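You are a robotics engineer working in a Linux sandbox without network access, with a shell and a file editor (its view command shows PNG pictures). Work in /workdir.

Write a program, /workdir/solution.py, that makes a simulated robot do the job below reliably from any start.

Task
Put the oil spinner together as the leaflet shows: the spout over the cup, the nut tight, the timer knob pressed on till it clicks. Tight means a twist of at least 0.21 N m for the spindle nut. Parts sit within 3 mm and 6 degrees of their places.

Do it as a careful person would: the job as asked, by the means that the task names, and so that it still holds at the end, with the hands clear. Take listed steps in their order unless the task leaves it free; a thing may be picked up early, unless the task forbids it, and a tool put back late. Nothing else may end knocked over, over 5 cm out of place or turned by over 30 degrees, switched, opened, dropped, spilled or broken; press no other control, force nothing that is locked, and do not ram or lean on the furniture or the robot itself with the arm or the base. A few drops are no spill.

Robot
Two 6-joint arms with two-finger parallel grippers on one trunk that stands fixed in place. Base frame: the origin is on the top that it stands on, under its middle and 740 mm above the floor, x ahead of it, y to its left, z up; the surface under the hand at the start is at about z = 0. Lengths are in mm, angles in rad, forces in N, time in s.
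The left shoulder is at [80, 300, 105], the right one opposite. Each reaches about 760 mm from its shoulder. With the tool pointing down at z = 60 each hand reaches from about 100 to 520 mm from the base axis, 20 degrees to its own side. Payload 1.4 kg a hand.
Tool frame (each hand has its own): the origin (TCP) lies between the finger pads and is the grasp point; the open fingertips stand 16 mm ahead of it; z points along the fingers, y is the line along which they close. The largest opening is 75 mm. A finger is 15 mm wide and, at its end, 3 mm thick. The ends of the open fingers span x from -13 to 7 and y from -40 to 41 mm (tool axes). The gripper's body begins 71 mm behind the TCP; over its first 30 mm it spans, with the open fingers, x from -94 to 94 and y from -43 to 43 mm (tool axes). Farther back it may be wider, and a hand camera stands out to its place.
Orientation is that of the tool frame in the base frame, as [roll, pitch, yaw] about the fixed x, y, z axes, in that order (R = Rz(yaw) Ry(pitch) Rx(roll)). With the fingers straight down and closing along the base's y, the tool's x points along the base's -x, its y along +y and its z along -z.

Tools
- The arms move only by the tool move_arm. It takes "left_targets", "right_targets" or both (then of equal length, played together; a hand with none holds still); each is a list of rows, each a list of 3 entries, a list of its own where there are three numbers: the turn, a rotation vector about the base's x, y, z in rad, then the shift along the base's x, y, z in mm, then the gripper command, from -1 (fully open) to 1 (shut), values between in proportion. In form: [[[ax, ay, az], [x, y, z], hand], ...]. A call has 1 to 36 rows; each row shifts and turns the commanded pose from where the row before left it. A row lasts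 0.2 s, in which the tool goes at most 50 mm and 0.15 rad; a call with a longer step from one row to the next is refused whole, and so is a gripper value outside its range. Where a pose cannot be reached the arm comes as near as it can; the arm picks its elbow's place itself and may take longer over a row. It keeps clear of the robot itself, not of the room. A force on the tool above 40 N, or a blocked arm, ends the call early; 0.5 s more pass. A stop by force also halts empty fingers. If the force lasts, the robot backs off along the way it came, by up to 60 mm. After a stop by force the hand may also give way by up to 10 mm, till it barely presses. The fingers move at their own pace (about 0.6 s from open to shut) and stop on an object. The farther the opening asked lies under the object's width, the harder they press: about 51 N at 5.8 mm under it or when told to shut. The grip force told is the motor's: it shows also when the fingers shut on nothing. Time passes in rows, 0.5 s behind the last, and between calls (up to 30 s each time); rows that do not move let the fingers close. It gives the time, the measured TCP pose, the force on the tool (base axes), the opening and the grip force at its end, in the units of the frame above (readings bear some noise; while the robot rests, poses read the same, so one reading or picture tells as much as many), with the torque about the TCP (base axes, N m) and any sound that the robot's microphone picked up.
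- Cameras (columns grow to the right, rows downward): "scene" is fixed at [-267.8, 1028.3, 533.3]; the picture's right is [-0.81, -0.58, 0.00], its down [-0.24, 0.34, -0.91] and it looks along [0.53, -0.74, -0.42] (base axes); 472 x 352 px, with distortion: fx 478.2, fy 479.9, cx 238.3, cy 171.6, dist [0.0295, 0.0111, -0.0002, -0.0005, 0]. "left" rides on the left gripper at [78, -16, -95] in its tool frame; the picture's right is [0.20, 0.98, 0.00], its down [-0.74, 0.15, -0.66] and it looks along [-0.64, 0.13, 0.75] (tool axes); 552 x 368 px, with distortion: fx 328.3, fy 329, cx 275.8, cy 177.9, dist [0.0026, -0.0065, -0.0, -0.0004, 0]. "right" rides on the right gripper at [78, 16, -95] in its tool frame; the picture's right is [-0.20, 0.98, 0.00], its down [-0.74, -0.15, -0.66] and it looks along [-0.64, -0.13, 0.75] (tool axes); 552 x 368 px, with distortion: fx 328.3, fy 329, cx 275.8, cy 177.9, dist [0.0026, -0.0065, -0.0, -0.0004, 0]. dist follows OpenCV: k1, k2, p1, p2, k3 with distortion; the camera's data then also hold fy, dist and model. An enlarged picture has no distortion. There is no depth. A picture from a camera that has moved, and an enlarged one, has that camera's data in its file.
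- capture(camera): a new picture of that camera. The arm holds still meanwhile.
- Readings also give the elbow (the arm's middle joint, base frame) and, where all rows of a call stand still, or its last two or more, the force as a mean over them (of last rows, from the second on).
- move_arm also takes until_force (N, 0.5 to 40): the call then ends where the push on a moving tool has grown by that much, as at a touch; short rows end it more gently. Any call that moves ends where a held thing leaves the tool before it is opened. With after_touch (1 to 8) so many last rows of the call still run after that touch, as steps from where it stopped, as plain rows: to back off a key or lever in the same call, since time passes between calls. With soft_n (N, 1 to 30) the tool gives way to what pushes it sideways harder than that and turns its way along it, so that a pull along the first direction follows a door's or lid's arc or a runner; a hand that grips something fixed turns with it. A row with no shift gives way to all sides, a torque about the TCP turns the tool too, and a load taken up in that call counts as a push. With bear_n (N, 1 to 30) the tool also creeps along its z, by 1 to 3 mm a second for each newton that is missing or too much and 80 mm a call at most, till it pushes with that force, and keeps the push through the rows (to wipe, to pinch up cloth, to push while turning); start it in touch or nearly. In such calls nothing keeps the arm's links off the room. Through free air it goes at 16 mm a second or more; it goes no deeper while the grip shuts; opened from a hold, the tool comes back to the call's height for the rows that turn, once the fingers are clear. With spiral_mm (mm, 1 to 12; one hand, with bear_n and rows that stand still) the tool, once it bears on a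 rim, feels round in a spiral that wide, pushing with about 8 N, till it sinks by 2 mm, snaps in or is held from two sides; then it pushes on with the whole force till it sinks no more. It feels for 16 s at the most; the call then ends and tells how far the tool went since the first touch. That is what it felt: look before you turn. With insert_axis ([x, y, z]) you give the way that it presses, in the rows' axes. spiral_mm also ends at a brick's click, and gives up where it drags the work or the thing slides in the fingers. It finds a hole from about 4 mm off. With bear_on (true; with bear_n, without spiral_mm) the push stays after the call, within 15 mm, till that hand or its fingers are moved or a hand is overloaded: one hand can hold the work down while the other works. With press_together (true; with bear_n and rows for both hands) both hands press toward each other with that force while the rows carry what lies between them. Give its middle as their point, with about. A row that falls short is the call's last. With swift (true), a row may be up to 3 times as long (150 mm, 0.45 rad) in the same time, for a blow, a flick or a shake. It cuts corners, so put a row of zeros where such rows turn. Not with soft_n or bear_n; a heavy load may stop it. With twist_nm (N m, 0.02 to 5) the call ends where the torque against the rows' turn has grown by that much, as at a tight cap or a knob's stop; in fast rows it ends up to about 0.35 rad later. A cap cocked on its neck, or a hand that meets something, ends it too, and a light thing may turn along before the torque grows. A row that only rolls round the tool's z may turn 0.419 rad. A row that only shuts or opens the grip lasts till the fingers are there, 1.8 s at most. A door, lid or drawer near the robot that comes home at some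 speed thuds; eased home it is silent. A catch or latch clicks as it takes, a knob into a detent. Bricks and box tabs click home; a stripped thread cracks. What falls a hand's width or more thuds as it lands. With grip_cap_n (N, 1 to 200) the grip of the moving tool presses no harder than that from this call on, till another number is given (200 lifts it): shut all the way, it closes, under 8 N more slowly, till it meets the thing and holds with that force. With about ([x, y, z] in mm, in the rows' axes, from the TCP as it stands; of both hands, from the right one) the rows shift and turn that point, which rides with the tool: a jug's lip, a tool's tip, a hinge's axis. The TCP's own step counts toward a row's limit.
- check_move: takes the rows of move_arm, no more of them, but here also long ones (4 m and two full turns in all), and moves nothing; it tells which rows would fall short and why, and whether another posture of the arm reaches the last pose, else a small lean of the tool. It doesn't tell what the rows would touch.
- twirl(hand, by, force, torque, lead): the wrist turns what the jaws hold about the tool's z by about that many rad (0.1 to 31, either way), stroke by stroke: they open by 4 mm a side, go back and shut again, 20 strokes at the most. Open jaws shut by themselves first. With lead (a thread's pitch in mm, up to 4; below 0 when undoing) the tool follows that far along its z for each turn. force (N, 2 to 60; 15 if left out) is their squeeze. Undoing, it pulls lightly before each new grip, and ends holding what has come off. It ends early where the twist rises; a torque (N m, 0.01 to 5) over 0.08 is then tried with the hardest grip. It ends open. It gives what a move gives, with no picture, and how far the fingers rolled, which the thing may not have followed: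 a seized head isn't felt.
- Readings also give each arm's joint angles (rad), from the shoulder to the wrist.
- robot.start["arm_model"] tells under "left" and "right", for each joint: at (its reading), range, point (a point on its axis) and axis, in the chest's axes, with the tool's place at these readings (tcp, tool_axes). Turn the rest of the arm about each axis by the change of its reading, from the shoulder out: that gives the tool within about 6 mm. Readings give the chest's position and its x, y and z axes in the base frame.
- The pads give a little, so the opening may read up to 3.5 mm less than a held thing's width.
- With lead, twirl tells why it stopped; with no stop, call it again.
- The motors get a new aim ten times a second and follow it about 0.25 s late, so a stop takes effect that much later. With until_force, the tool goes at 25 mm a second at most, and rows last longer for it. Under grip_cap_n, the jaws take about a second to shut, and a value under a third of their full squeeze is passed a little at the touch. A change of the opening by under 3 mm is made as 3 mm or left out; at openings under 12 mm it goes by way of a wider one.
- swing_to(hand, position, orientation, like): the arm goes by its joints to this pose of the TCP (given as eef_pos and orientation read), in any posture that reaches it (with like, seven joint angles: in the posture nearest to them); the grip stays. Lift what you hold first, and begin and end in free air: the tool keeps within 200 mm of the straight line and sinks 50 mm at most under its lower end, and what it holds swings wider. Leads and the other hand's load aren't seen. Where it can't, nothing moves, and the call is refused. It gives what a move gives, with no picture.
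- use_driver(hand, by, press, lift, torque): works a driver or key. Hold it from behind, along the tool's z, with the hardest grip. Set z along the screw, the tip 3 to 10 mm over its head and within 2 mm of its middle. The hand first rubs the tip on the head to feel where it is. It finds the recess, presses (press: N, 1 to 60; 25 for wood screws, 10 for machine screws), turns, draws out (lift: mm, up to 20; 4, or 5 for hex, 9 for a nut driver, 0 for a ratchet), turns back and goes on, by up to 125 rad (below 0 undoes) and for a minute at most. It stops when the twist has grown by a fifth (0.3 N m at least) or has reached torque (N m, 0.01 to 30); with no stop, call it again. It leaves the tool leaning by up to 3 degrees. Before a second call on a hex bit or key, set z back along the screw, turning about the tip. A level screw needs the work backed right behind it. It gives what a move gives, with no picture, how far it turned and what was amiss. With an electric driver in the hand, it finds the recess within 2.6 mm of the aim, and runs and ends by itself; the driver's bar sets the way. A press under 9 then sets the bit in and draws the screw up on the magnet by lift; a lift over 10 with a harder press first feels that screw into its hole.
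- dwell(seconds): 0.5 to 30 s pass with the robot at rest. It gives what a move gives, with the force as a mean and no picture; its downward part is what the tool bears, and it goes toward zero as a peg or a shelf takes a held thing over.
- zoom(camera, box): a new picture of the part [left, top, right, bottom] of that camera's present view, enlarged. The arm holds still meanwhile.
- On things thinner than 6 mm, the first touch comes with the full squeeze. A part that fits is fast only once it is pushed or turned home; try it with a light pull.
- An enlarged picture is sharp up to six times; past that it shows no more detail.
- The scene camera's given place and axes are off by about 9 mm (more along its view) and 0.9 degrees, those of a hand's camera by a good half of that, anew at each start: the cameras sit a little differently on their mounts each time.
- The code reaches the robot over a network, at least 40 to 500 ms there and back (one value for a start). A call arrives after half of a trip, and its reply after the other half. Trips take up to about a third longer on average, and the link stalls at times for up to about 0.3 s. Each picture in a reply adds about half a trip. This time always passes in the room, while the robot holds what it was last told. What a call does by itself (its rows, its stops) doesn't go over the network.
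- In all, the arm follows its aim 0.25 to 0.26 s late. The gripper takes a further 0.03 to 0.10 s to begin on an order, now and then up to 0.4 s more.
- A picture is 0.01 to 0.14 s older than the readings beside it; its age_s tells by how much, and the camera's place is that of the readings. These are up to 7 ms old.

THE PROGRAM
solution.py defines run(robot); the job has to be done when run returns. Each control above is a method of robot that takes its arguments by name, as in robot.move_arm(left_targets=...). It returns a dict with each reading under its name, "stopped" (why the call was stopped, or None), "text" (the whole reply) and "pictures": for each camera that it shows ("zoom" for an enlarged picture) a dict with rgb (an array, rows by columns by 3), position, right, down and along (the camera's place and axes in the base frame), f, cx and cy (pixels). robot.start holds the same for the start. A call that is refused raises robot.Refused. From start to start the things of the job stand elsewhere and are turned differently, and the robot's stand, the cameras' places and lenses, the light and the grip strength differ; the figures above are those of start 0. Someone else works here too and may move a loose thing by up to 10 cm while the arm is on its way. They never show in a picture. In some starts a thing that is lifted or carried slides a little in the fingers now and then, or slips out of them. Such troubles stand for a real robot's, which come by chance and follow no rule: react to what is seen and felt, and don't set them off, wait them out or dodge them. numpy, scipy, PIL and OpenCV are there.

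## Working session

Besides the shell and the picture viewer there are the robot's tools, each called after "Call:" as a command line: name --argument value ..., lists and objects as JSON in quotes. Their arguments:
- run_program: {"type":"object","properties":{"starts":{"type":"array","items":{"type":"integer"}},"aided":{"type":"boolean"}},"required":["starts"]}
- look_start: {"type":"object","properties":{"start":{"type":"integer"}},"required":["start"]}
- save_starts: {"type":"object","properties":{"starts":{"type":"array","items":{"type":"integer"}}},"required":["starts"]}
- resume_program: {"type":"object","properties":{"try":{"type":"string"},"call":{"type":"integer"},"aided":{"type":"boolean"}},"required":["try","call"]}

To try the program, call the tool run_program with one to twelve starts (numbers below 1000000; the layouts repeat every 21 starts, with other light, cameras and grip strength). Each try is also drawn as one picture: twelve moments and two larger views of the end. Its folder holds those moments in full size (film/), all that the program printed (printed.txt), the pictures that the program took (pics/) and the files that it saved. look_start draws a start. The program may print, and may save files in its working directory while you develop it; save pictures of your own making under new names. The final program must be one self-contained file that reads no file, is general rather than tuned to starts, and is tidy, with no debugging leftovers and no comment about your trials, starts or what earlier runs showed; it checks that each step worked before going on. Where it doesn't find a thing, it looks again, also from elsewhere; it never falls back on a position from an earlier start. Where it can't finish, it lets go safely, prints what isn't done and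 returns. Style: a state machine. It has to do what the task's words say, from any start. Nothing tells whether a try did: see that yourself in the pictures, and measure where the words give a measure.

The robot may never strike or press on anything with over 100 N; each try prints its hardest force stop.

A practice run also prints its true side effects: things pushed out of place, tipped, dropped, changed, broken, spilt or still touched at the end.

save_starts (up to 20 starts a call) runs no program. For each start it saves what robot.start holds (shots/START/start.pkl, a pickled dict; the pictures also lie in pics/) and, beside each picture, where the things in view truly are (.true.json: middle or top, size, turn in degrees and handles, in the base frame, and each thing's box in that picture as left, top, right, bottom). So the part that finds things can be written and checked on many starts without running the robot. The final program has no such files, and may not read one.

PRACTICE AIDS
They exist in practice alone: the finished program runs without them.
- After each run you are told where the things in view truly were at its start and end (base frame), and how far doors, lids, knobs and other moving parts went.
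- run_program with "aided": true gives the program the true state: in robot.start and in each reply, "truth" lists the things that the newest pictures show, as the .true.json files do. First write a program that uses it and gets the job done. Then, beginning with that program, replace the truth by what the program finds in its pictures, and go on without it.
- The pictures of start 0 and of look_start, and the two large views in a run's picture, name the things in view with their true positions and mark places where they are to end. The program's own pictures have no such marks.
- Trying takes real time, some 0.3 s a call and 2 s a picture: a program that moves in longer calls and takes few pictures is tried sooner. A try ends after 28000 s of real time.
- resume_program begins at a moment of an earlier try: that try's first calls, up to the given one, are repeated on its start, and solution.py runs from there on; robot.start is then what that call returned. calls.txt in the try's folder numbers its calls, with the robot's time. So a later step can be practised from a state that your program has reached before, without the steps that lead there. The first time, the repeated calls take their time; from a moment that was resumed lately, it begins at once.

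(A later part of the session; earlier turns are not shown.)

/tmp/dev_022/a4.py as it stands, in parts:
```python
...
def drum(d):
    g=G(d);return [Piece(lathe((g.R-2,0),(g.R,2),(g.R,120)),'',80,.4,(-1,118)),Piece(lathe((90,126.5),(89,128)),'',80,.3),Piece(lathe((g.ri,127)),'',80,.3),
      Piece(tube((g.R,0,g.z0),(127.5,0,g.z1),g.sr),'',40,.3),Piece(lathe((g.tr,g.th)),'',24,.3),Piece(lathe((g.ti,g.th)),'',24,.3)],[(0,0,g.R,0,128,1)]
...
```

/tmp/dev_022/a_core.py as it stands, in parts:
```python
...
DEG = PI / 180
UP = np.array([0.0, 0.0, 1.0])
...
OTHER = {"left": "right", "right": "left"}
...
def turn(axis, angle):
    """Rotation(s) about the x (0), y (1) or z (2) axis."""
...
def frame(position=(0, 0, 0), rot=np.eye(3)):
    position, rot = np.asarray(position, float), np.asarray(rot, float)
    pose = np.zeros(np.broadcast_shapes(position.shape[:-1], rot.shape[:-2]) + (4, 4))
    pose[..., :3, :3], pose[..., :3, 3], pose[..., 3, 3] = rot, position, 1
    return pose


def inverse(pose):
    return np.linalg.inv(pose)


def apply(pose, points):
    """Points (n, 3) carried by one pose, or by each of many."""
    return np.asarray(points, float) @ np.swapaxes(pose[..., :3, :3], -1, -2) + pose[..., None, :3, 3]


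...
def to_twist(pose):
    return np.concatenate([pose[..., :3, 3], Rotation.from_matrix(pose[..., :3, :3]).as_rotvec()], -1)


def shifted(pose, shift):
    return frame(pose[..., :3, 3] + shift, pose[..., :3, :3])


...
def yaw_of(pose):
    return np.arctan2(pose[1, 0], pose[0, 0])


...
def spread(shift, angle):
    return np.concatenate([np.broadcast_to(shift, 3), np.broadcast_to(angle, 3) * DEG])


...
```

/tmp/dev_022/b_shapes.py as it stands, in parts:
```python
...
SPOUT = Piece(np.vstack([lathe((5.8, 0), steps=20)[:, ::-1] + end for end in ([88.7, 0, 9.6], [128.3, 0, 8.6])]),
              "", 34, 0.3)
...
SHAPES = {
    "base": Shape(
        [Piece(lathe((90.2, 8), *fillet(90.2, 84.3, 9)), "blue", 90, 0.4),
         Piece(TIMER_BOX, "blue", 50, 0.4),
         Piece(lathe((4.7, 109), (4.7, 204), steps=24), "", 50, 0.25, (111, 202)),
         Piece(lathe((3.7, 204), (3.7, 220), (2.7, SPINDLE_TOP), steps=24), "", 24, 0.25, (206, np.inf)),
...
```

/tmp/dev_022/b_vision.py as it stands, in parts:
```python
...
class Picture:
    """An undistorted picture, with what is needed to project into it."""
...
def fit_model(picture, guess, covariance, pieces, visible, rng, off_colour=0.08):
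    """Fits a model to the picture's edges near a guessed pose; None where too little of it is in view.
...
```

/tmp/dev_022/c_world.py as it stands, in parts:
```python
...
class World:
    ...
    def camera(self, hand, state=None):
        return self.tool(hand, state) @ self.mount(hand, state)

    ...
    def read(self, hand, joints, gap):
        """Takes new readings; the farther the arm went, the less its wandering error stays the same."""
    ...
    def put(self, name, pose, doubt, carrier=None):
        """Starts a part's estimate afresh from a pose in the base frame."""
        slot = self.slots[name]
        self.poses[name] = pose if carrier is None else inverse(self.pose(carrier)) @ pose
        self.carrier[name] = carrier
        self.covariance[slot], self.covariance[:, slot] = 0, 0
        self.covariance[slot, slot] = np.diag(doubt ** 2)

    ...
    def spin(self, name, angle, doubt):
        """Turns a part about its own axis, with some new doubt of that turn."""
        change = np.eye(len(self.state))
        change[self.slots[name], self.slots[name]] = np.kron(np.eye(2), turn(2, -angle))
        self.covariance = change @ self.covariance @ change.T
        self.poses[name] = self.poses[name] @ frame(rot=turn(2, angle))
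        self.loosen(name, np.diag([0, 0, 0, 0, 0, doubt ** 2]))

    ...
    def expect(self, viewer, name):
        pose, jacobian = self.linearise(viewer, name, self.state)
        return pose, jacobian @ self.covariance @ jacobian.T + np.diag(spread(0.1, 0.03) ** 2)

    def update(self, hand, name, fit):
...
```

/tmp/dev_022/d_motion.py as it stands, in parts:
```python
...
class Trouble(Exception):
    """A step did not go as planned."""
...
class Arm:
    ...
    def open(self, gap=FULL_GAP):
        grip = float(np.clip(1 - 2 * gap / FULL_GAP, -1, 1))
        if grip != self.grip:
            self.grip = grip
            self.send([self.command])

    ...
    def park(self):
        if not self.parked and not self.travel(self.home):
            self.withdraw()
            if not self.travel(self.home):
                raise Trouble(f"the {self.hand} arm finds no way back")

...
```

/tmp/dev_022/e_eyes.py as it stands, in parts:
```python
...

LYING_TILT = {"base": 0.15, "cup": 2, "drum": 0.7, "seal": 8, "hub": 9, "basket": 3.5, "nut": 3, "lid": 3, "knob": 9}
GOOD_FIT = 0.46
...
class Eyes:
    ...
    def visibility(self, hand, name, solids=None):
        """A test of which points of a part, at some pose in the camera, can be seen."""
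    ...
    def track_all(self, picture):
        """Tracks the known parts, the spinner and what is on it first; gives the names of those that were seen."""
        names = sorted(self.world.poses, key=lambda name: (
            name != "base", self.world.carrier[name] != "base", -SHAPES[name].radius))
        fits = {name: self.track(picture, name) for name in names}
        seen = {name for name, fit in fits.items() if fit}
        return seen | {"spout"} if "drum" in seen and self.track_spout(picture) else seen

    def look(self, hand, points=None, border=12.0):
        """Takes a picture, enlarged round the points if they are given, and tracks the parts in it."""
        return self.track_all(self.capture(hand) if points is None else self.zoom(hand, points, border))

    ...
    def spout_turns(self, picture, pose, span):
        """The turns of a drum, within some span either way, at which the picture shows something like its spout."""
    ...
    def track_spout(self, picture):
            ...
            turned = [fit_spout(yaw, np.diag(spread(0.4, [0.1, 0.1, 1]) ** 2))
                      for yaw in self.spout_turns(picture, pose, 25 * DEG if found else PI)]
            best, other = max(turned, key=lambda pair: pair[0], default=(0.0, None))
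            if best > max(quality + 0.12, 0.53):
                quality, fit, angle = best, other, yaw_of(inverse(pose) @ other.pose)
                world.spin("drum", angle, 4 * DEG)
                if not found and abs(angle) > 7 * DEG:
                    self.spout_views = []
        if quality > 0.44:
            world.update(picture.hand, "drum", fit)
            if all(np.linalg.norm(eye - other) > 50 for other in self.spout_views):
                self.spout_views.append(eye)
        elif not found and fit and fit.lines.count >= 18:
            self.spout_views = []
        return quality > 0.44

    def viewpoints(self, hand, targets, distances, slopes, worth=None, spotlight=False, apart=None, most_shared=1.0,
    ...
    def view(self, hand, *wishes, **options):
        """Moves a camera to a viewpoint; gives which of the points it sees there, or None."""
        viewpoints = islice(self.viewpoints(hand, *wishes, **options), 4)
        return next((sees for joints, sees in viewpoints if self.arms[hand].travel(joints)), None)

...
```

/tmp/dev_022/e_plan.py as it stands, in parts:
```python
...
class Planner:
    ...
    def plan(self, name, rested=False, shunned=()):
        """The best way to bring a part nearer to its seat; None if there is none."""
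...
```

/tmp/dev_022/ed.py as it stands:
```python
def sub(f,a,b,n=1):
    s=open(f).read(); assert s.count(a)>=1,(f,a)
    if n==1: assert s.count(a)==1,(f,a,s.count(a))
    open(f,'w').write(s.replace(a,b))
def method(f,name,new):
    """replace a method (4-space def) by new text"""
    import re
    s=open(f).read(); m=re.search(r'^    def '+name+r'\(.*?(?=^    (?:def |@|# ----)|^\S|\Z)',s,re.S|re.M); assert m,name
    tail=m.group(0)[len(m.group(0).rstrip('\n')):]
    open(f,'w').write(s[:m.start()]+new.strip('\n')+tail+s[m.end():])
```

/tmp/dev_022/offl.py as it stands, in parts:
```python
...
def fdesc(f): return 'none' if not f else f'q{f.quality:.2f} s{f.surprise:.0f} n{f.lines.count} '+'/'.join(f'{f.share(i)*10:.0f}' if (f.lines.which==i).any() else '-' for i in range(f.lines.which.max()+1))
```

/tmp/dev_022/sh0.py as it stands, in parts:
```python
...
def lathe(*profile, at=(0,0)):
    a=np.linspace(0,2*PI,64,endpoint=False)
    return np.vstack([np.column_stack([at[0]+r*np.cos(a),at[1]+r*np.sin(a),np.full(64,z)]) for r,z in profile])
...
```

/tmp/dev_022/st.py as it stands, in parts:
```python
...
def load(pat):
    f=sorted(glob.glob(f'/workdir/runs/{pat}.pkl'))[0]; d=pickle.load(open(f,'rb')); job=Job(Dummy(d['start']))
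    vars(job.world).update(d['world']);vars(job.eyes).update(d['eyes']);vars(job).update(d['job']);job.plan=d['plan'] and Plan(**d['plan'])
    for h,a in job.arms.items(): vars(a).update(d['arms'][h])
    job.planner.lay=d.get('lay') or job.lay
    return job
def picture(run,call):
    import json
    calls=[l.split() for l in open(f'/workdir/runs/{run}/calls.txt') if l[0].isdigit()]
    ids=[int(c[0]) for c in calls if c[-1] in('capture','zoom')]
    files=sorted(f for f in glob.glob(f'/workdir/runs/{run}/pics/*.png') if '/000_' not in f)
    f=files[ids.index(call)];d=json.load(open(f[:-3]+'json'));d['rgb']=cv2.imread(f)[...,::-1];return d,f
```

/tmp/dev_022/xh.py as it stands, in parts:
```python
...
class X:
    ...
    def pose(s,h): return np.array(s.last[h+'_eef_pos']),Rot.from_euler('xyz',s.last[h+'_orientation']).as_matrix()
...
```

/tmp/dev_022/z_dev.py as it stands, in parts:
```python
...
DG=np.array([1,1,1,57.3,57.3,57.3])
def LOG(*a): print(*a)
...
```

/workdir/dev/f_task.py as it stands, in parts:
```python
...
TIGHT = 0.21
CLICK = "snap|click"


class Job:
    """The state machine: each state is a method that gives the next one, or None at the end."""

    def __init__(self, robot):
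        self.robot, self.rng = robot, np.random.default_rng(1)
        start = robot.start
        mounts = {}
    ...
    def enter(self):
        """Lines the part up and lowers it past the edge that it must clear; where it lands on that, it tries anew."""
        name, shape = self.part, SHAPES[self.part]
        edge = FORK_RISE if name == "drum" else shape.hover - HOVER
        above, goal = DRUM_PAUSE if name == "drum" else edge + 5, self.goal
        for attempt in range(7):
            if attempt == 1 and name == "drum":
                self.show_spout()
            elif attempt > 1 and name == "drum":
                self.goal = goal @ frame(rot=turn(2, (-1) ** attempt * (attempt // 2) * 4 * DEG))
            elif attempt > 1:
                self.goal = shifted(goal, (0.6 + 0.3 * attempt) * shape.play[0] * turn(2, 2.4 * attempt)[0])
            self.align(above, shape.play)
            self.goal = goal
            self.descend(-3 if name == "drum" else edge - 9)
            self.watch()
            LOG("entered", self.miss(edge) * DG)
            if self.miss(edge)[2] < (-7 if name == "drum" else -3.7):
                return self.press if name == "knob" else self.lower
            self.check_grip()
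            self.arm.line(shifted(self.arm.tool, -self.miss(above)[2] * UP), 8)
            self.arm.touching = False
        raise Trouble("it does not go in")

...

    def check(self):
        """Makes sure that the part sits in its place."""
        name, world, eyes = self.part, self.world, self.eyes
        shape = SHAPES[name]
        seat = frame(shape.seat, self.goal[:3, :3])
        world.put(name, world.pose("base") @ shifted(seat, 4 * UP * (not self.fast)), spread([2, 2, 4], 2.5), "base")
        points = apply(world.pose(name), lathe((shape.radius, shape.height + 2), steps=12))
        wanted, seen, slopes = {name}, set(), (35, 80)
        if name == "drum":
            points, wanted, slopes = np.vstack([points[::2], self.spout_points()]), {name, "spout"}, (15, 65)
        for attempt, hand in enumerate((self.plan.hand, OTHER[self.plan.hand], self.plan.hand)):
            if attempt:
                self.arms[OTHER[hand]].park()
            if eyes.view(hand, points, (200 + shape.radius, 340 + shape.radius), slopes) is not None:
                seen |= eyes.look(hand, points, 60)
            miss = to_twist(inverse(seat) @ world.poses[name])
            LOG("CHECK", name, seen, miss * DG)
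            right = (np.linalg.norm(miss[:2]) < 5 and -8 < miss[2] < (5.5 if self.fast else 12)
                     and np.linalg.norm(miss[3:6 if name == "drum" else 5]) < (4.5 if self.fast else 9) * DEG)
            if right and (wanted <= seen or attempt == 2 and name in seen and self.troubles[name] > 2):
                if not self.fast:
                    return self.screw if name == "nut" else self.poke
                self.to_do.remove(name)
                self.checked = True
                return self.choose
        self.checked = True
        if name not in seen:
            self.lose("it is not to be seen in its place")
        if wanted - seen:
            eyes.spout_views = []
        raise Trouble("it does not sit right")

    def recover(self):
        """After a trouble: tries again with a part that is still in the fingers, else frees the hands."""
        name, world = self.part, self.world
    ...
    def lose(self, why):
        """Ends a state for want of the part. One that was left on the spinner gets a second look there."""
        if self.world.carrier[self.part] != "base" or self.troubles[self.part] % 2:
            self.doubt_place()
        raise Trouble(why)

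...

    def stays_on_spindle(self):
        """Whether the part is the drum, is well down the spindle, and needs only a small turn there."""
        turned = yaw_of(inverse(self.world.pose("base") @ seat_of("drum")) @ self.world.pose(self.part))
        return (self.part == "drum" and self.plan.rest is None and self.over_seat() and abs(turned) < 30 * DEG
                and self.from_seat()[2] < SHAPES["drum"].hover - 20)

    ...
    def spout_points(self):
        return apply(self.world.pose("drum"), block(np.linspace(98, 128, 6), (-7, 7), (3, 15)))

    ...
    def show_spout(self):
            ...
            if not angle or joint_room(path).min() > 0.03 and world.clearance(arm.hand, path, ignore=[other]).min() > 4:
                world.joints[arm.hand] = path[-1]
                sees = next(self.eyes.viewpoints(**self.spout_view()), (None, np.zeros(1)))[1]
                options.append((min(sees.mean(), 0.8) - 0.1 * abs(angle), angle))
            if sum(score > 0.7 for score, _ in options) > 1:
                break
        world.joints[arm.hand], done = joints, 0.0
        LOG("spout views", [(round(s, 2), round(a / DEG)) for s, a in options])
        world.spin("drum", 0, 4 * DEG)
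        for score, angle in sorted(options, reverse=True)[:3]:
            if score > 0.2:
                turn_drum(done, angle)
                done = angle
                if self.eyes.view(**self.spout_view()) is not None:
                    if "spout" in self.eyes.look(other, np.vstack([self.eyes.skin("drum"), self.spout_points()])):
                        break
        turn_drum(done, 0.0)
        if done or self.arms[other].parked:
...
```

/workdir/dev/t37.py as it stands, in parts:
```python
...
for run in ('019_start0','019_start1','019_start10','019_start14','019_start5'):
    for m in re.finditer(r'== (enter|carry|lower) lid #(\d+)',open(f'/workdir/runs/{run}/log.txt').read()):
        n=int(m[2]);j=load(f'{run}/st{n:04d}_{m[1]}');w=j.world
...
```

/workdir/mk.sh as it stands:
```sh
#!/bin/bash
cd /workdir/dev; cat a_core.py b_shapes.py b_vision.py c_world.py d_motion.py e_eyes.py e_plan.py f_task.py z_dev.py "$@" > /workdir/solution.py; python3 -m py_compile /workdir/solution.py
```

```bash
cd /workdir/runs; for d in 022_*; do echo "-- $d"; awk '/== enter drum/,/== choose/' $d/log.txt | grep -E "spout q|CHECK|entered" | cut -c1-110; done; cat ../dev/lint.py
```

```text
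-- 022_start24
  #285r spout q0.79 s1 n28 8 err [ 0.2  4.7 -1.5] tilt 0.6/1 yaw -0.3
  #288r spout q0.82 s0 n28 8 err [-0.1  4.5 -2.7] tilt 1.0/1 yaw 0.4
entered [  0.7  -0.4 -12.8   0.9   0.5  -0.4]
  #292l spout q0.66 s3 n23 7 err [ 0.5  4.5 -0.7] tilt 0.4/0 yaw -0.7
CHECK drum {'cup', 'lid', 'spout', 'base', 'basket', 'drum'} [ 0.1  0.3 -0.7  0.3 -0.4 -0.5]
-- 022_start26
  #210r spout q0.74 s3 n34 7 err [ 3.2 -0.8 -0.4] tilt 0.6/1 yaw -0.4
  #218r spout q0.76 s2 n34 8 err [ 2.9 -0.8 -0.1] tilt 1.0/1 yaw -0.4
  #221r spout q0.73 s1 n34 7 err [ 2.  -0.5 -0. ] tilt 0.8/1 yaw -0.4
  #224r spout q0.73 s1 n34 7 err [ 2.2 -1.6 -0.1] tilt 1.5/2 yaw -0.2
entered [ 0.6 -0.3 -9.9  0.1 -1.2  0.3]
  #229l spout q0.79 s6 n21 8 err [-0.1  0.3  0.8] tilt 0.8/0 yaw -0.2
CHECK drum {'base', 'cup', 'lid', 'spout', 'drum'} [ 3.  -0.7  1.   0.5 -0.6  0.3]
-- 022_start29
entered [  0.2   0.7 -10.3   0.3  -0.4  -0.1]
  #128l spout q0.67 s1 n29 7 err [ 1.4 -0.7 -2.5] tilt 0.8/0 yaw -0.2
CHECK drum {'base', 'cup', 'drum', 'spout'} [ 0.1 -1.8 -2.5  0.3 -0.8  0.5]
-- 022_start34
  #206r spout q0.66 s1 n22 7 err [ 1.9  1.6 -1.7] tilt 0.4/1 yaw 0.1
  #211r spout q0.69 s0 n18 7 err [ 2.5  1.4 -1.9] tilt 0.8/1 yaw 0.2
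  #214r spout q0.62 s1 n16 6 err [ 2.7  1.8 -2. ] tilt 0.7/1 yaw 0.2
entered [ -0.2   0.7 -13.   -0.2  -0.7  -0.2]
  #218l spout q0.74 s0 n24 7 err [ 0.4  2.  -0.7] tilt 0.5/0 yaw -0.3
CHECK drum {'spout', 'cup', 'basket', 'knob', 'drum', 'base'} [ 0.7  0.4 -0.8  0.1 -0.4 -0.7]
-- 022_start35
  #133l spout q0.80 s2 n28 8 err [ 7.5 -0.8 -0.1] tilt 0.4/0 yaw 0.1
  #136l spout q0.74 s1 n34 7 err [ 6.7 -0.7  0.2] tilt 0.4/0 yaw 0.1
entered [ -0.3  -0.1 -11.9   0.2  -0.2  -0.2]
  #141r spout q0.68 s2 n26 7 err [ 7.   0.7 -2. ] tilt 0.5/0 yaw 0.3
CHECK drum {'knob', 'spout', 'drum', 'base', 'cup'} [ 1.1 -1.1 -2.1  0.  -0.5 -0.1]
-- 022_start36
  #147r spout q0.83 s1 n28 8 err [-2.7  4.8  0.2] tilt 0.2/1 yaw 0.7
  #150r spout q0.70 s1 n28 7 err [-3.4  4.5 -0.1] tilt 0.3/1 yaw 1.0
entered [  0.4   0.7 -11.   -0.3  -0.   -0.2]
  #154l spout q0.75 s0 n28 7 err [-2.7  2.8 -1.9] tilt 0.6/0 yaw 0.6
CHECK drum {'base', 'drum', 'spout', 'knob', 'cup'} [-0.7  0.3 -1.8 -0.4 -0.5 -0.6]
-- 022_start39
  #178r spout q0.78 s1 n28 8 err [-3.5 -3.1 -1.8] tilt 0.3/1 yaw -0.2
  #181r spout q0.80 s3 n28 8 err [-3.5 -3.9 -1.4] tilt 0.7/1 yaw -0.1
entered [ -0.5  -0.9 -12.3   0.5   0.2   0.4]
  #186l spout q0.61 s1 n23 6 err [-4.5 -3.2 -3. ] tilt 2.0/0 yaw -1.9
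CHECK drum {'cup', 'lid', 'spout', 'drum', 'base'} [ 1.3  1.1 -2.9  1.1 -1.8 -1.4]
-- 022_start40
entered [-0.4 -2.9 -9.5 -0.5 -1.   0.3]
  #163l spout q0.50 s2 n26 5 err [ 0.7  1.5 -3.8] tilt 1.9/0 yaw -7.6
CHECK drum {'cup', 'base', 'spout', 'drum'} [ 0.9  1.8 -3.7  1.5 -1.2  4. ]
-- 022_start41
  #173l spout q0.84 s1 n34 8 err [-3.9  2.3  0.6] tilt 0.5/1 yaw -1.2
  #176l spout q0.83 s0 n34 8 err [-4.6  2.   0.1] tilt 1.0/2 yaw -1.2
entered [-0.8 -0.1 -8.8  1.1  0.1  0.1]
  #181r spout q0.80 s1 n22 8 err [-3.9  1.1 -0.7] tilt 0.3/0 yaw -0.8
CHECK drum {'cup', 'basket', 'base', 'drum', 'spout'} [ 0.1 -0.3 -0.7  0.  -0.3  0.5]
-- 022_start42
  #153r spout q0.73 s1 n28 7 err [ 2.3 -1.6 -2.8] tilt 0.3/1 yaw 0.6
  #156r spout q0.72 s0 n28 7 err [ 2.3 -2.4 -2.4] tilt 0.2/1 yaw 1.1
  #159r spout q0.71 s3 n26 7 err [ 2.4 -2.2 -2.3] tilt 0.1/1 yaw 1.0
entered [ -0.    1.2 -13.4  -0.1  -0.1  -0.3]
  #163l spout q0.66 s1 n27 7 err [ 1.6 -4.  -3.2] tilt 1.1/0 yaw 0.9
CHECK drum {'base', 'hub', 'drum', 'cup', 'lid', 'seal', 'spout'} [ 0.5  0.  -3.2 -0.4 -0.9 -0.4]
-- 022_start43
entered [  0.8   0.1 -14.7  -0.1  -0.1   0.2]
  #172l spout q0.74 s1 n29 7 err [ 6.  -0.5 -3.2] tilt 0.5/0 yaw -0.6
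CHECK drum {'base', 'knob', 'drum', 'cup', 'spout', 'lid'} [-0.2  0.9 -3.2  0.2 -0.4 -0.5]
-- 022_start52
  #152r spout q0.72 s1 n28 7 err [-3.6 -1.1 -0.9] tilt 0.9/1 yaw -0.2
  #155r spout q0.74 s1 n28 7 err [-3.6 -0.8 -0.4] tilt 0.8/1 yaw -0.4
  #158r spout q0.76 s0 n28 8 err [-2.6 -0.7 -0.4] tilt 0.7/1 yaw -0.7
  #161r spout q0.73 s0 n29 7 err [-3.1 -0.2 -0.6] tilt 1.3/2 yaw -0.5
entered [ 0.5  0.1 -9.5 -1.  -0.8  0.3]
  #165l spout q0.60 s2 n22 6 err [-2.1 -0.5 -2. ] tilt 0.5/0 yaw -0.9
CHECK drum {'knob', 'hub', 'spout', 'cup', 'drum', 'base', 'lid'} [-0.8  0.4 -1.9  0.5  0.3 -0.2]
import ast,sys,builtins
src=open('/workdir/solution.py').read(); t=ast.parse(src)
defined=set(dir(builtins)); attrs=set(); 
for n in ast.walk(t):
    if isinstance(n,(ast.FunctionDef,ast.ClassDef)): defined.add(n.name); attrs.add(n.name)
    elif isinstance(n,ast.Name) and isinstance(n.ctx,ast.Store): defined.add(n.id); attrs.add(n.id)
    elif isinstance(n,ast.alias): defined.add((n.asname or n.name).split('.')[0])
    elif isinstance(n,ast.arg): defined.add(n.arg)
    elif isinstance(n,ast.ExceptHandler): defined.add(n.name)
    elif isinstance(n,ast.Attribute) and isinstance(n.ctx,ast.Store): attrs.add(n.attr)
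import symtable
def walk(s):
    for y in s.get_symbols():
        if y.is_global() and y.is_referenced() and y.get_name() not in top and not hasattr(builtins,y.get_name()): print('undefined',s.get_name(),y.get_name())
    for c in s.get_children(): walk(c)
st=symtable.symtable(src,'s','exec'); top={y.get_name() for y in st.get_symbols() if y.is_assigned() or y.is_imported() or y.is_namespace()}; walk(st)
cls={c.name:{n.name for n in c.body if isinstance(n,ast.FunctionDef)}|{n.attr for n in ast.walk(c) if isinstance(n,ast.Attribute) and isinstance(n.ctx,ast.Store) and ast.unparse(n.value)=='self'} for c in t.body if isinstance(c,ast.ClassDef)}
own={'world':'World','self.world':'World','eyes':'Eyes','self.eyes':'Eyes','arm':'Arm','self.arm':'Arm','self.planner':'Planner'}
for c in t.body:
    if isinstance(c,ast.ClassDef) and c.name in('World','Eyes','Arm','Planner','Job'):
        for n in ast.walk(c):
            if isinstance(n,ast.Attribute):
                v=ast.unparse(n.value); k=c.name if v=='self' else own.get(v)
                if k and n.attr not in cls[k]: print('no attr',c.name,n.lineno,v,n.attr)
used={n.attr for n in ast.walk(t) if isinstance(n,ast.Attribute)}|{n.id for n in ast.walk(t) if isinstance(n,ast.Name) and isinstance(n.ctx,ast.Load)}
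print('unused',[x for x in top|set().union(*cls.values()) if x not in used and not x.startswith('_')])
```

```bash
cd /workdir/runs; awk '/== choose drum|== choose knob|== choose cup #[0-9]* /{f=1} /== fetch seal/{f=0} f' 022_start40/log.txt | grep -E "^==|spout|CHECK|entered|align|drum" | cut -c1-130 | tail -60; grep -E "spout q" 022_start40/log.txt | tail -8; echo; awk '/== enter lid/,/== choose/' 022_start29/log.txt | cut -c1-130 | tail -32; grep -h "spout q" 022_*/log.txt 021_*/log.txt | awk '{q=substr($3,2)+0; y=$NF; if(y<0)y=-y; if(q<0.6) print q,y}' | sort -n | tr '\n' ';'
```

```text
== choose cup #69 t149
== fetch knob #73 t193 left lean -10 m8 rest [310.   47.4  59.8]
== set_down knob #84 t207
align [ 2.1 -2.3 -2.4 -0.3  0.4  0.3] 0.1 ['base', 'knob']
align [ 0.3 -0.1  0.4  0.8  0.8  1.2] 0.1 ['base', 'knob']
== choose knob #103 t244
  #107l drum q0.77 s7 n134 7/9/8  err [ 1.7  1.7 -1.7] tilt 0.3/0 yaw -95.1
  #107l spout q0.83 s1 n25 8 err [ 1.5  1.9 -1.8] tilt 0.3/0 yaw -0.4
  #109l drum q0.77 s11 n152 6/9/7  err [ 1.5  2.2 -1.7] tilt 0.3/0 yaw -0.6
  #109l spout q0.68 s5 n34 7 err [ 1.7  2.1 -1.5] tilt 0.3/0 yaw -0.2
  #112l drum q0.79 s3 n146 7/9/8/6  err [ 1.6  1.8 -1.6] tilt 0.3/0 yaw -0.2
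  #112l spout q0.87 s0 n19 9 err [ 1.6  1.8 -1.6] tilt 0.3/0 yaw -0.3
== fetch drum #112 t269 left lean 45 m22 rest None
  #116l drum q0.82 s2 n95 8/9/9  err [ 1.8  2.  -1.1] tilt 0.3/0 yaw -0.3
  #118l drum q0.83 s2 n78 8/9/9  err [ 1.8  2.2 -0.8] tilt 0.3/0 yaw -0.3
  #120l drum q0.82 s11 n59 8/8/8  err [ 1.8  2.3 -0.8] tilt 0.3/0 yaw -0.3
  #123l drum q0.83 s0 n52 8/8/9  err [5.2 0.4 1.9] tilt 0.3/1 yaw -2.9
== carry drum #123 t286
  #126l drum q0.89 s2 n61 9/9/8  err [-3.7  7.1 -1.4] tilt 0.7/1 yaw 4.3
  #128l drum q0.94 s1 n58 10/10/8  err [-9.2 11.3 -1.5] tilt 0.8/1 yaw 8.3
  #129r drum q0.87 s10 n60 9/-/8  err [ 0.8  2.7 -2.5] tilt 0.8/1 yaw 0.0
  #131l drum q0.89 s3 n58 9/9/8  err [ 1.2  1.2 -2.7] tilt 0.6/1 yaw -6.3
  #132r drum q0.81 s1 n64 9/-/8  err [ 1.1  1.1 -2.3] tilt 0.5/1 yaw -6.2
align [ 0.4 -2.  -1.3 -0.5 -0.  -4.6] 0.2 ['base', 'drum']
spout views [(np.float64(0.0), 0), (np.float64(0.62), 25), (np.float64(0.37), -25), (np.float64(0.67), 45), (np.float64(0.63), -45
  #137r drum q0.71 s3 n100 8/9/4/3  err [-3.8 -1.  -0.1] tilt 0.3/3 yaw -8.1
  #140r drum q0.64 s2 n89 7/9/4  err [-4.7 -1.8  1.1] tilt 0.1/3 yaw -8.5
  #140r spout q0.47 s3 n18 5 err [-4.7 -2.4  0.8] tilt 0.3/3 yaw -10.3
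  #144l drum q0.70 s3 n56 7/7/6  err [-1.6  4.9  2.1] tilt 0.4/3 yaw -10.7
  #145r drum q0.68 s9 n53 8/6/7  err [-1.2  5.4  1.8] tilt 0.9/3 yaw -10.7
== enter drum #145 t335
  #151l drum q0.75 s1 n57 8/8/7  err [-1.4  5.2  1.7] tilt 0.9/3 yaw -10.5
  #152r drum q0.77 s5 n35 9/-/7  err [-1.4  4.5  0.9] tilt 1.0/3 yaw -10.5
align [ 1.1  0.6 -0.1 -0.7 -0.6  0.1] 0.3 ['base', 'drum']
  #155l drum q0.73 s1 n57 7/8/7  err [-1.7  4.1  1.2] tilt 0.7/3 yaw -10.9
  #156r drum q0.74 s8 n35 10/-/7  err [-1.3  3.9  0.9] tilt 0.6/3 yaw -10.9
align [ 0.3  1.  -0.  -0.5 -0.2 -0.3] 0.3 ['base', 'drum']
  #158l drum q0.69 s1 n55 7/6/8  err [-0.   3.8  0.2] tilt 0.9/2 yaw -11.3
  #159r drum q0.70 s3 n97 7/7/7  err [-0.4  2.8  0.4] tilt 1.2/2 yaw -11.3
entered [-0.4 -2.9 -9.5 -0.5 -1.   0.3]
== lower drum #159 t347
== check drum #161 t351
  #163l drum q0.80 s3 n92 8/9/8  err [ 0.1  2.8 -4.2] tilt 1.9/0 yaw -11.1
  #163l spout q0.50 s2 n26 5 err [ 0.7  1.5 -3.8] tilt 1.9/0 yaw -7.6
CHECK drum {'cup', 'base', 'spout', 'drum'} [ 0.9  1.8 -3.7  1.5 -1.2  4. ]
== choose drum #163 t354
== choose knob #545 t1057
== finish knob #545 t1057
  #390l spout q0.80 s0 n13 8 err [-0.3  1.3 -1.7] tilt 0.3/0 yaw -0.2
  #411l spout q0.70 s4 n14 7 err [-0.3  1.5 -1.7] tilt 0.3/0 yaw -0.3
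  #414l spout q0.90 s0 n10 9 err [-0.2  1.5 -1.7] tilt 0.3/0 yaw -0.2
  #421l spout q0.67 s4 n25 7 err [-0.2  1.5 -1.7] tilt 0.3/0 yaw -0.3
  #424l spout q0.76 s0 n12 8 err [-0.2  1.4 -1.7] tilt 0.3/0 yaw -0.3
  #430l spout q0.87 s0 n16 9 err [-0.3  1.4 -1.7] tilt 0.3/0 yaw -0.3
  #433l spout q0.87 s0 n16 9 err [-0.3  1.4 -1.7] tilt 0.3/0 yaw -0.2
  #436l spout q0.90 s1 n17 9 err [-0.3  1.4 -1.7] tilt 0.3/0 yaw -0.3

  #465l drum q0.66 s1 n57 7/6  err [ 3.2 -0.2 -1.6] tilt 0.2/0 yaw -1.3
  #465l basket q0.20 s3 n40 2/1 REJ 
  #465l nut q0.10 s3 n63 1/0/1 REJ 
  #465l lid q0.56 s0 n116 6/7/4/7  err [ 3.9 -2.2 -0.8] tilt 0.3/0
  #466r base q0.73 s5 n53 8/5/-/-/-/5  err [ 2.8 -0.7 -0. ] tilt 0.0/0 yaw -0.2
  #466r drum q0.65 s1 n79 4/7/9  err [ 3.2 -0.2 -1.6] tilt 0.2/0 yaw -1.3
  #466r basket q0.23 s2 n45 1/3/-/-/1 REJ 
  #466r lid q0.69 s3 n69 5/2/8/6  err [ 3.7 -2.1  0.3] tilt 0.2/0
gap 30.2 30.6
doubt [0.3 0.4 0.2 0.1 0.1 3.1]
align [ 0.1  0.   1.4  0.2 -0.  -0.5] 0.5 ['base', 'lid']
descend -1.5 [ 2.2  0.9  4.7  1.1 -0.6 -0.8] F[0.5 0.1 2.2] T[0. 8. 0.]
  #468l drum q0.35 s1 n53 3/4 REJ 
  #468l basket q0.37 s9 n69 4/5/0/1 REJ 
  #468l nut q0.22 s2 n81 2/2/2 REJ 
  #468l lid q0.54 s1 n127 7/5/3/7 REJ 
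  #469r base q0.74 s1 n44 8/3/-/-/-/6  err [ 2.8 -0.7 -0. ] tilt 0.0/0 yaw -0.2
  #469r drum q0.54 s1 n79 3/4/9  err [ 3.2 -0.2 -1.6] tilt 0.2/0 yaw -1.3
  #469r basket q0.25 s0 n45 3/2/-/-/0 REJ 
  #469r lid q0.75 s1 n53 7/-/8/6  err [ 3.9  0.7 -0.3] tilt 3.2/3
entered [-3.4 -0.3 -4.2 -0.8  3.2  0.8]
== lower lid #469 t877
== check lid #472 t883
  #474l base q0.33 s1 n19 2/1/0/-/-/-/6/2 REJ 
  #474l drum q0.56 s4 n100 4/7/3  err [ 3.2 -0.3 -1.6] tilt 0.2/0 yaw -1.3
  #474l basket q0.34 s3 n151 5/3/1/1/3 REJ 
  #474l cup q0.48 s12 n19 4/5  err [2.7 0.  0.3] tilt 0.4/0
  #474l hub q0.04 s0 n27 0 REJ 
  #474l nut q0.13 s1 n55 1/0/6 REJ 
  #474l lid q0.73 s2 n98 7/6/7  err [ 2.7  0.6 -3.6] tilt 1.9/3
CHECK lid {'cup', 'drum', 'lid'} [-1.6  2.5 -0.   1.8  0.6  0.2]
== choose lid #474 t887
0.47 0.4;0.47 0.8;0.47 10.3;0.48 1.5;0.5 0.7;0.5 1.6;0.5 101.2;0.5 7.6;0.51 0.6;0.53 0.3;0.53 0.7;0.53 1.4;0.54 0.1;0.54 0.5;0.54 0.6;0.54 0.7;0.54 0.8;0.54 0.9;0.55 0.4;0.55 0.5;0.55 0.5;0.55 151.2;0.55 163.3;0.55 2.1;0.56 1.4;0.57 0.3;0.57 0.7;0.57 1.3;0.57 151;0.57 2;0.58 0.3;0.58 0.4;0.58 0.5;0.58 0.9;0.59 0.5;0.59 0.5;0.59 1.0;
```

```bash
cd /workdir/runs; for d in 022_start29 022_start26 022_start34 022_start35 022_start36 022_start39 022_start43; do echo "-- $d"; awk '/== check lid/{f=1} f' $d/log.txt | grep -E " lid q" | grep -v REJ | cut -c1-90 | awk 'NR==1||NR%4==0' | head -4; done; cd ../dev; cat st.py; sed -n 1,345p d_motion.py | grep -n -B6 -A4 "LOG("
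```

```text
-- 022_start29
  #474l lid q0.73 s2 n98 7/6/7  err [ 2.7  0.6 -3.6] tilt 1.9/3
-- 022_start26
  #559r lid q0.70 s0 n90 8/3/7  err [ 0.8 -1.9  0.9] tilt 1.0/0
-- 022_start34
  #568r lid q0.69 s1 n95 7/7/7  err [ 1.   0.  -1.6] tilt 2.6/0
-- 022_start35
  #433r lid q0.67 s0 n97 7/6/7  err [ 2.3  0.9 -0.9] tilt 1.2/0
-- 022_start36
  #450r lid q0.70 s2 n88 8/4/7  err [-7.1  3.1  0.9] tilt 1.2/0
-- 022_start39
  #549r lid q0.68 s1 n98 6/7/7  err [-4.5 -4.4 -2.8] tilt 2.0/0
-- 022_start43
  #488r lid q0.67 s1 n96 8/5/6  err [ 5.   0.5 -2. ] tilt 1.6/0
  #609l lid q0.92 s0 n22 -/-/9  err [ 6.1  1.6 -3.8] tilt 2.2/0
import sys,pickle,glob,re,time; sys.path.insert(0,'/workdir'); import solution as S; import numpy as np
from solution import *
class Dummy:
    class Refused(Exception): pass
    def __init__(s,start): s.start=start
def load(pat):
    f=sorted(glob.glob(f'/workdir/runs/{pat}.pkl'))[0]; d=pickle.load(open(f,'rb')); job=Job(Dummy(d['start']))
    vars(job.world).update(d['world']);vars(job.eyes).update(d['eyes']);vars(job).update(d['job']);job.plan=d['plan'] and Plan(**d['plan'])
    for h,a in job.arms.items(): vars(a).update(d['arms'][h])
    job.planner.lay=d.get('lay') or job.lay
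    return job
def picture(run,call):
    import json
    calls=[l.split() for l in open(f'/workdir/runs/{run}/calls.txt') if l[0].isdigit()]
    ids=[int(c[0]) for c in calls if c[-1] in('capture','zoom')]
    files=sorted(f for f in glob.glob(f'/workdir/runs/{run}/pics/*.png') if '/000_' not in f)
    f=files[ids.index(call)];d=json.load(open(f[:-3]+'json'));d['rgb']=cv2.imread(f)[...,::-1];return d,f
184-        Every joint that moves comes to rest a little off, so the last corrections use as few as will do.
185-        """
186-        if np.linalg.norm(offset(self.tool @ held, goal) / np.maximum(spread(9, 5), tolerance)) > 1:
187-            self.line(goal @ inverse(held))
188-        for attempt in range(tries):
189-            miss, slopes = self.slopes(lambda tools: offset(tools @ held, goal) / tolerance)
190:            LOG("  settle", miss * tolerance * DG)
191-            if miss @ miss < 1 + attempt / 8:
192-                return
193-            slopes = slopes * JOINT_CHOICES[:, None]
194-            back = np.swapaxes(slopes, 1, 2)
--
302-        """Sets the robot's aim outright; since a stop it has been known only roughly."""
303-        pose, self.adrift = forward(self.hand, self.joints), False
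304-        self.command, self.bias, self.command_doubt = self.joints.copy(), np.zeros(6), np.zeros(6)
305-        self.note(self.robot.swing_to(hand=self.hand, position=pose[:3, 3].tolist(),
306-                                      orientation=Rotation.from_matrix(pose[:3, :3]).as_euler("xyz").tolist(),
307-                                      like=list(self.reply[self.hand + "_joint angles"])))
308:        LOG("anchor", (self.joints - self.command) / DEG)
309-
310-    def withdraw(self):
311-        """Backs away from what is near, by the freest of a few short ways."""
312-        for _ in range(4):
```

```bash
cd /workdir/dev; cp -r /workdir/dev /tmp/dev_023pre; echo 'def MAIN(job): job.run()
LIMIT=2300' > x.py
cat > p9.py <<'EOF'
from ed import *
sub('e_eyes.py','"cup": 2, "drum": 0.7','"cup": 4, "drum": 0.7')
sub('e_eyes.py','''        if quality > 0.44:
            world.update(picture.hand, "drum", fit)''','''        seen = quality > (0.53 if world.carrier["drum"] else 0.44)
        if seen:
            world.update(picture.hand, "drum", fit)''')
sub('e_eyes.py','''        return quality > 0.44
''','''        return seen
''')
sub('f_task.py','''            if self.miss(edge)[2] < (-7 if name == "drum" else -3.7):
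''','''            miss = self.miss(edge)
            if miss[2] < (-7 if name == "drum" else -3.7) and (name != "lid" or highest_edge(name, miss) < -2.4):
''')
sub('f_task.py','''CLICK = "snap|click"

''','''CLICK = "snap|click"
ON_A_SHAFT = ("seal", "hub", "nut", "knob")


def highest_edge(name, miss):
    """How far the highest point of a part's edge is above its goal, given the twist between them."""
    return miss[2] + SHAPES[name].footprint * np.linalg.norm(miss[3:5])

''')
method('f_task.py','check','''
    def check(self):
        """Makes sure that the part sits in its place."""
        name, world, eyes = self.part, self.world, self.eyes
        shape = SHAPES[name]
        seat = frame(shape.seat, self.goal[:3, :3])
        world.put(name, world.pose("base") @ shifted(seat, 4 * UP * (not self.fast)), spread([2, 2, 4], 2.5), "base")
        points = apply(world.pose(name), lathe((shape.radius, shape.height + 2), steps=12))
        wanted, seen, distances, slopes = {name}, set(), (200 + shape.radius, 340 + shape.radius), (35, 80)
        if name == "drum":
            world.spin(name, 0, 4 * DEG)
            points, wanted, slopes = np.vstack([points[::2], self.spout_points()]), {name, "spout"}, (15, 65)
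        elif name == "lid":
            points = np.vstack([points[::2], apply(world.pose(name), lathe((shape.footprint + 2, 13), steps=16))])
            distances, slopes = (250, 400), (10, 35)
        for attempt, hand in enumerate((self.plan.hand, OTHER[self.plan.hand], self.plan.hand)):
            if attempt:
                self.arms[OTHER[hand]].park()
            if eyes.view(hand, points, distances, slopes) is not None:
                seen |= eyes.look(hand, points, 30 if name == "lid" else 60)
            LOG("CHECK", name, seen, to_twist(inverse(seat) @ world.poses[name]) * DG)
            if (wanted <= seen or attempt == 2 and name in seen and self.troubles[name] > 2) and self.sits_on(seat):
                if not self.fast:
                    return self.screw if name == "nut" else self.poke
                self.to_do.remove(name)
                self.checked = True
                return self.choose
        self.checked = True
        if name not in seen:
            self.lose("it is not to be seen in its place")
        if wanted - seen:
            eyes.spout_views = []
        raise Trouble("it does not sit right")
''')
sub('f_task.py','''    def stays_on_spindle(self):''','''    def sits_on(self, seat):
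        """Whether the part is on its seat: the drum with its spout in the fork, the lid all round within the drum."""
        name, poses = self.part, self.world.poses
        miss, slack = to_twist(inverse(seat) @ poses[name]), 1.5 if self.troubles[name] > 4 else 1.0
        if name == "drum" and abs(miss[5]) > 2.6 * DEG * slack:
            return False
        if name == "lid" and highest_edge(name, miss) - (poses["drum"][2, 3] - SHAPES["drum"].seat[2]) > 5.5 * slack:
            return False
        return (np.linalg.norm(miss[:2]) < 5 and -10 < miss[2] < (5.5 if self.fast else 12)
                and np.linalg.norm(miss[3:5]) < (10 if name in ON_A_SHAFT else 4.5) * DEG)

    def stays_on_spindle(self):''')
sub('f_task.py','''        world.spin("drum", 0, 4 * DEG)
        for score''','''        world.spin("drum", 0, 5 * DEG)
        for score''')
EOF
python3 p9.py; cd ..; ./mk.sh x.py; python3 dev/lint.py
```

```text
unused ['os']
```

```bash
cd /workdir/dev; cat > t50.py <<'EOF'
from st import *
S.SPY=type('x',(),dict(n=0,truth={},t=0))();S.overlay=lambda *a:None
import io,contextlib
for s in (29,26,34,35,36,39,40,41,42,43,52):
    run=f'022_start{s}'
    log=open(f'/workdir/runs/{run}/log.txt').read()
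    n=int(re.findall(r'== lower lid #(\d+)',log)[-1])
    job=load(f'{run}/st{n:04d}_lower');S.JOB[0]=job
    w=job.world;held=w.poses['lid'];before=job.miss(0)
    d,f=picture(run,n);hand=OTHER[job.plan.hand]
    pic=Picture(hand,d)
    seat=frame(SHAPES['lid'].seat,job.goal[:3,:3])
    w.put('lid',w.pose('base')@seat,spread([2,2,4],2.5),'base')
    with contextlib.redirect_stdout(io.StringIO()): seen=job.eyes.track_all(pic)
    miss=to_twist(inverse(seat)@w.poses['lid']);cam=w.camera(hand)
    print(s,'lid' in seen,'slope',round(np.arcsin(-cam[2,2])/DEG),before*DG,miss*DG,'edge %.1f'%(highest_edge('lid',miss)-(w.poses['drum'][2,3]-85)),'drum z %.1f'%(w.poses['drum'][2,3]-85),job.sits_on(seat))
# spout
run='022_start40'
job=load(f'{run}/st0163_choose');S.JOB[0]=job;w=job.world
d,f=picture(run,163);pic=Picture('left',d)
pose,cov=w.expect('left','drum');vis=job.eyes.visibility('left','drum')
print(job.eyes.spout_turns(pic,pose,25*DEG)/DEG)
for a in range(-6,16,2):
    fit=fit_model(pic,pose@frame(rot=turn(2,a*DEG)),np.diag(spread(0.4,[0.1,0.1,1])**2),[SPOUT],vis,job.rng)
    print(a,fdesc(fit),fit and round(yaw_of(inverse(pose)@fit.pose)/DEG,1))
print(f)
EOF
OMP_NUM_THREADS=1 timeout 100 python3 t50.py
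```

```text
29 True slope 53 [-3.4 -0.3  3.3 -0.8  3.2  0.8] [-0.9  2.4  3.7  2.9  1.1  0.4] edge 10.2 drum z -1.5 False
26 True slope 54 [ 0.2  0.6  1.3  0.8 -0.3  1. ] [ 0.3  0.3  1.3  0.1 -0.1 -0. ] edge 2.2 drum z -0.7 True
34 True slope -3 [-0.9  2.5 -0.   0.8  0.3  0.7] [ 0.4 -0.   1.7  0.1  2.4  0.1] edge 7.0 drum z -1.4 False
35 True slope -3 [-1.7 -1.1  1.   0.2  0.2  0.1] [-0.8 -1.6 -1.   3.   2.6  0.1] edge 6.7 drum z -1.5 False
36 True slope 51 [ 0.4  0.1  3.7  0.6 -0.6 -0.3] [-1.6  0.7  3.7  0.3  1.5 -0.1] edge 7.5 drum z -1.3 False
39 True slope -8 [ 1.   2.4  0.6 -0.1 -0.2 -5.6] [ 0.1 -1.   0.4  1.5  1.   0.2] edge 5.9 drum z -2.5 False
40 True slope 59 [-0.8  0.3  0.2  0.2  0.2 -1.4] [ 0.7  0.5  0.7  0.  -0.5 -0.4] edge 3.0 drum z -1.6 True
41 True slope 49 [-1.3  1.7  0.5 -0.1  0.5  1.3] [-0.1 -1.9  0.6  0.7 -1.2  0.3] edge 4.0 drum z -1.2 True
42 True slope 38 [ 0.1 -0.5  0.2  0.2 -0.5 -1.7] [-0.5 -1.1  1.  -0.8  0.6 -0.8] edge 4.6 drum z -1.9 True
43 True slope 13 [-0.4  1.3  2.5  0.9  0.3  2.9] [ 1.  -0.5 -0.6  1.9 -1.5  0.1] edge 5.2 drum z -1.9 True
52 True slope -6 [ 2.2  0.4 -0.4 -0.1 -0.4  2.5] [-0.7 -0.9 -1.2  3.2  0.1  0.4] edge 5.4 drum z -1.4 True
[ 4.3 17.8]
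-6 q0.39 s1 n24 4 -6.4
-4 q0.41 s5 n26 4 -5.8
-2 q0.50 s3 n25 5 -0.4
0 q0.50 s0 n25 5 0.0
2 q0.50 s1 n27 5 2.7
4 q0.50 s2 n28 5 3.2
6 q0.61 s3 n31 6 7.2
8 q0.60 s2 n31 6 7.7
10 q0.62 s8 n31 6 7.9
12 q0.49 s1 n31 5 11.6
14 q0.41 s2 n29 4 14.8
/workdir/runs/022_start40/pics/195_zoom.png
```

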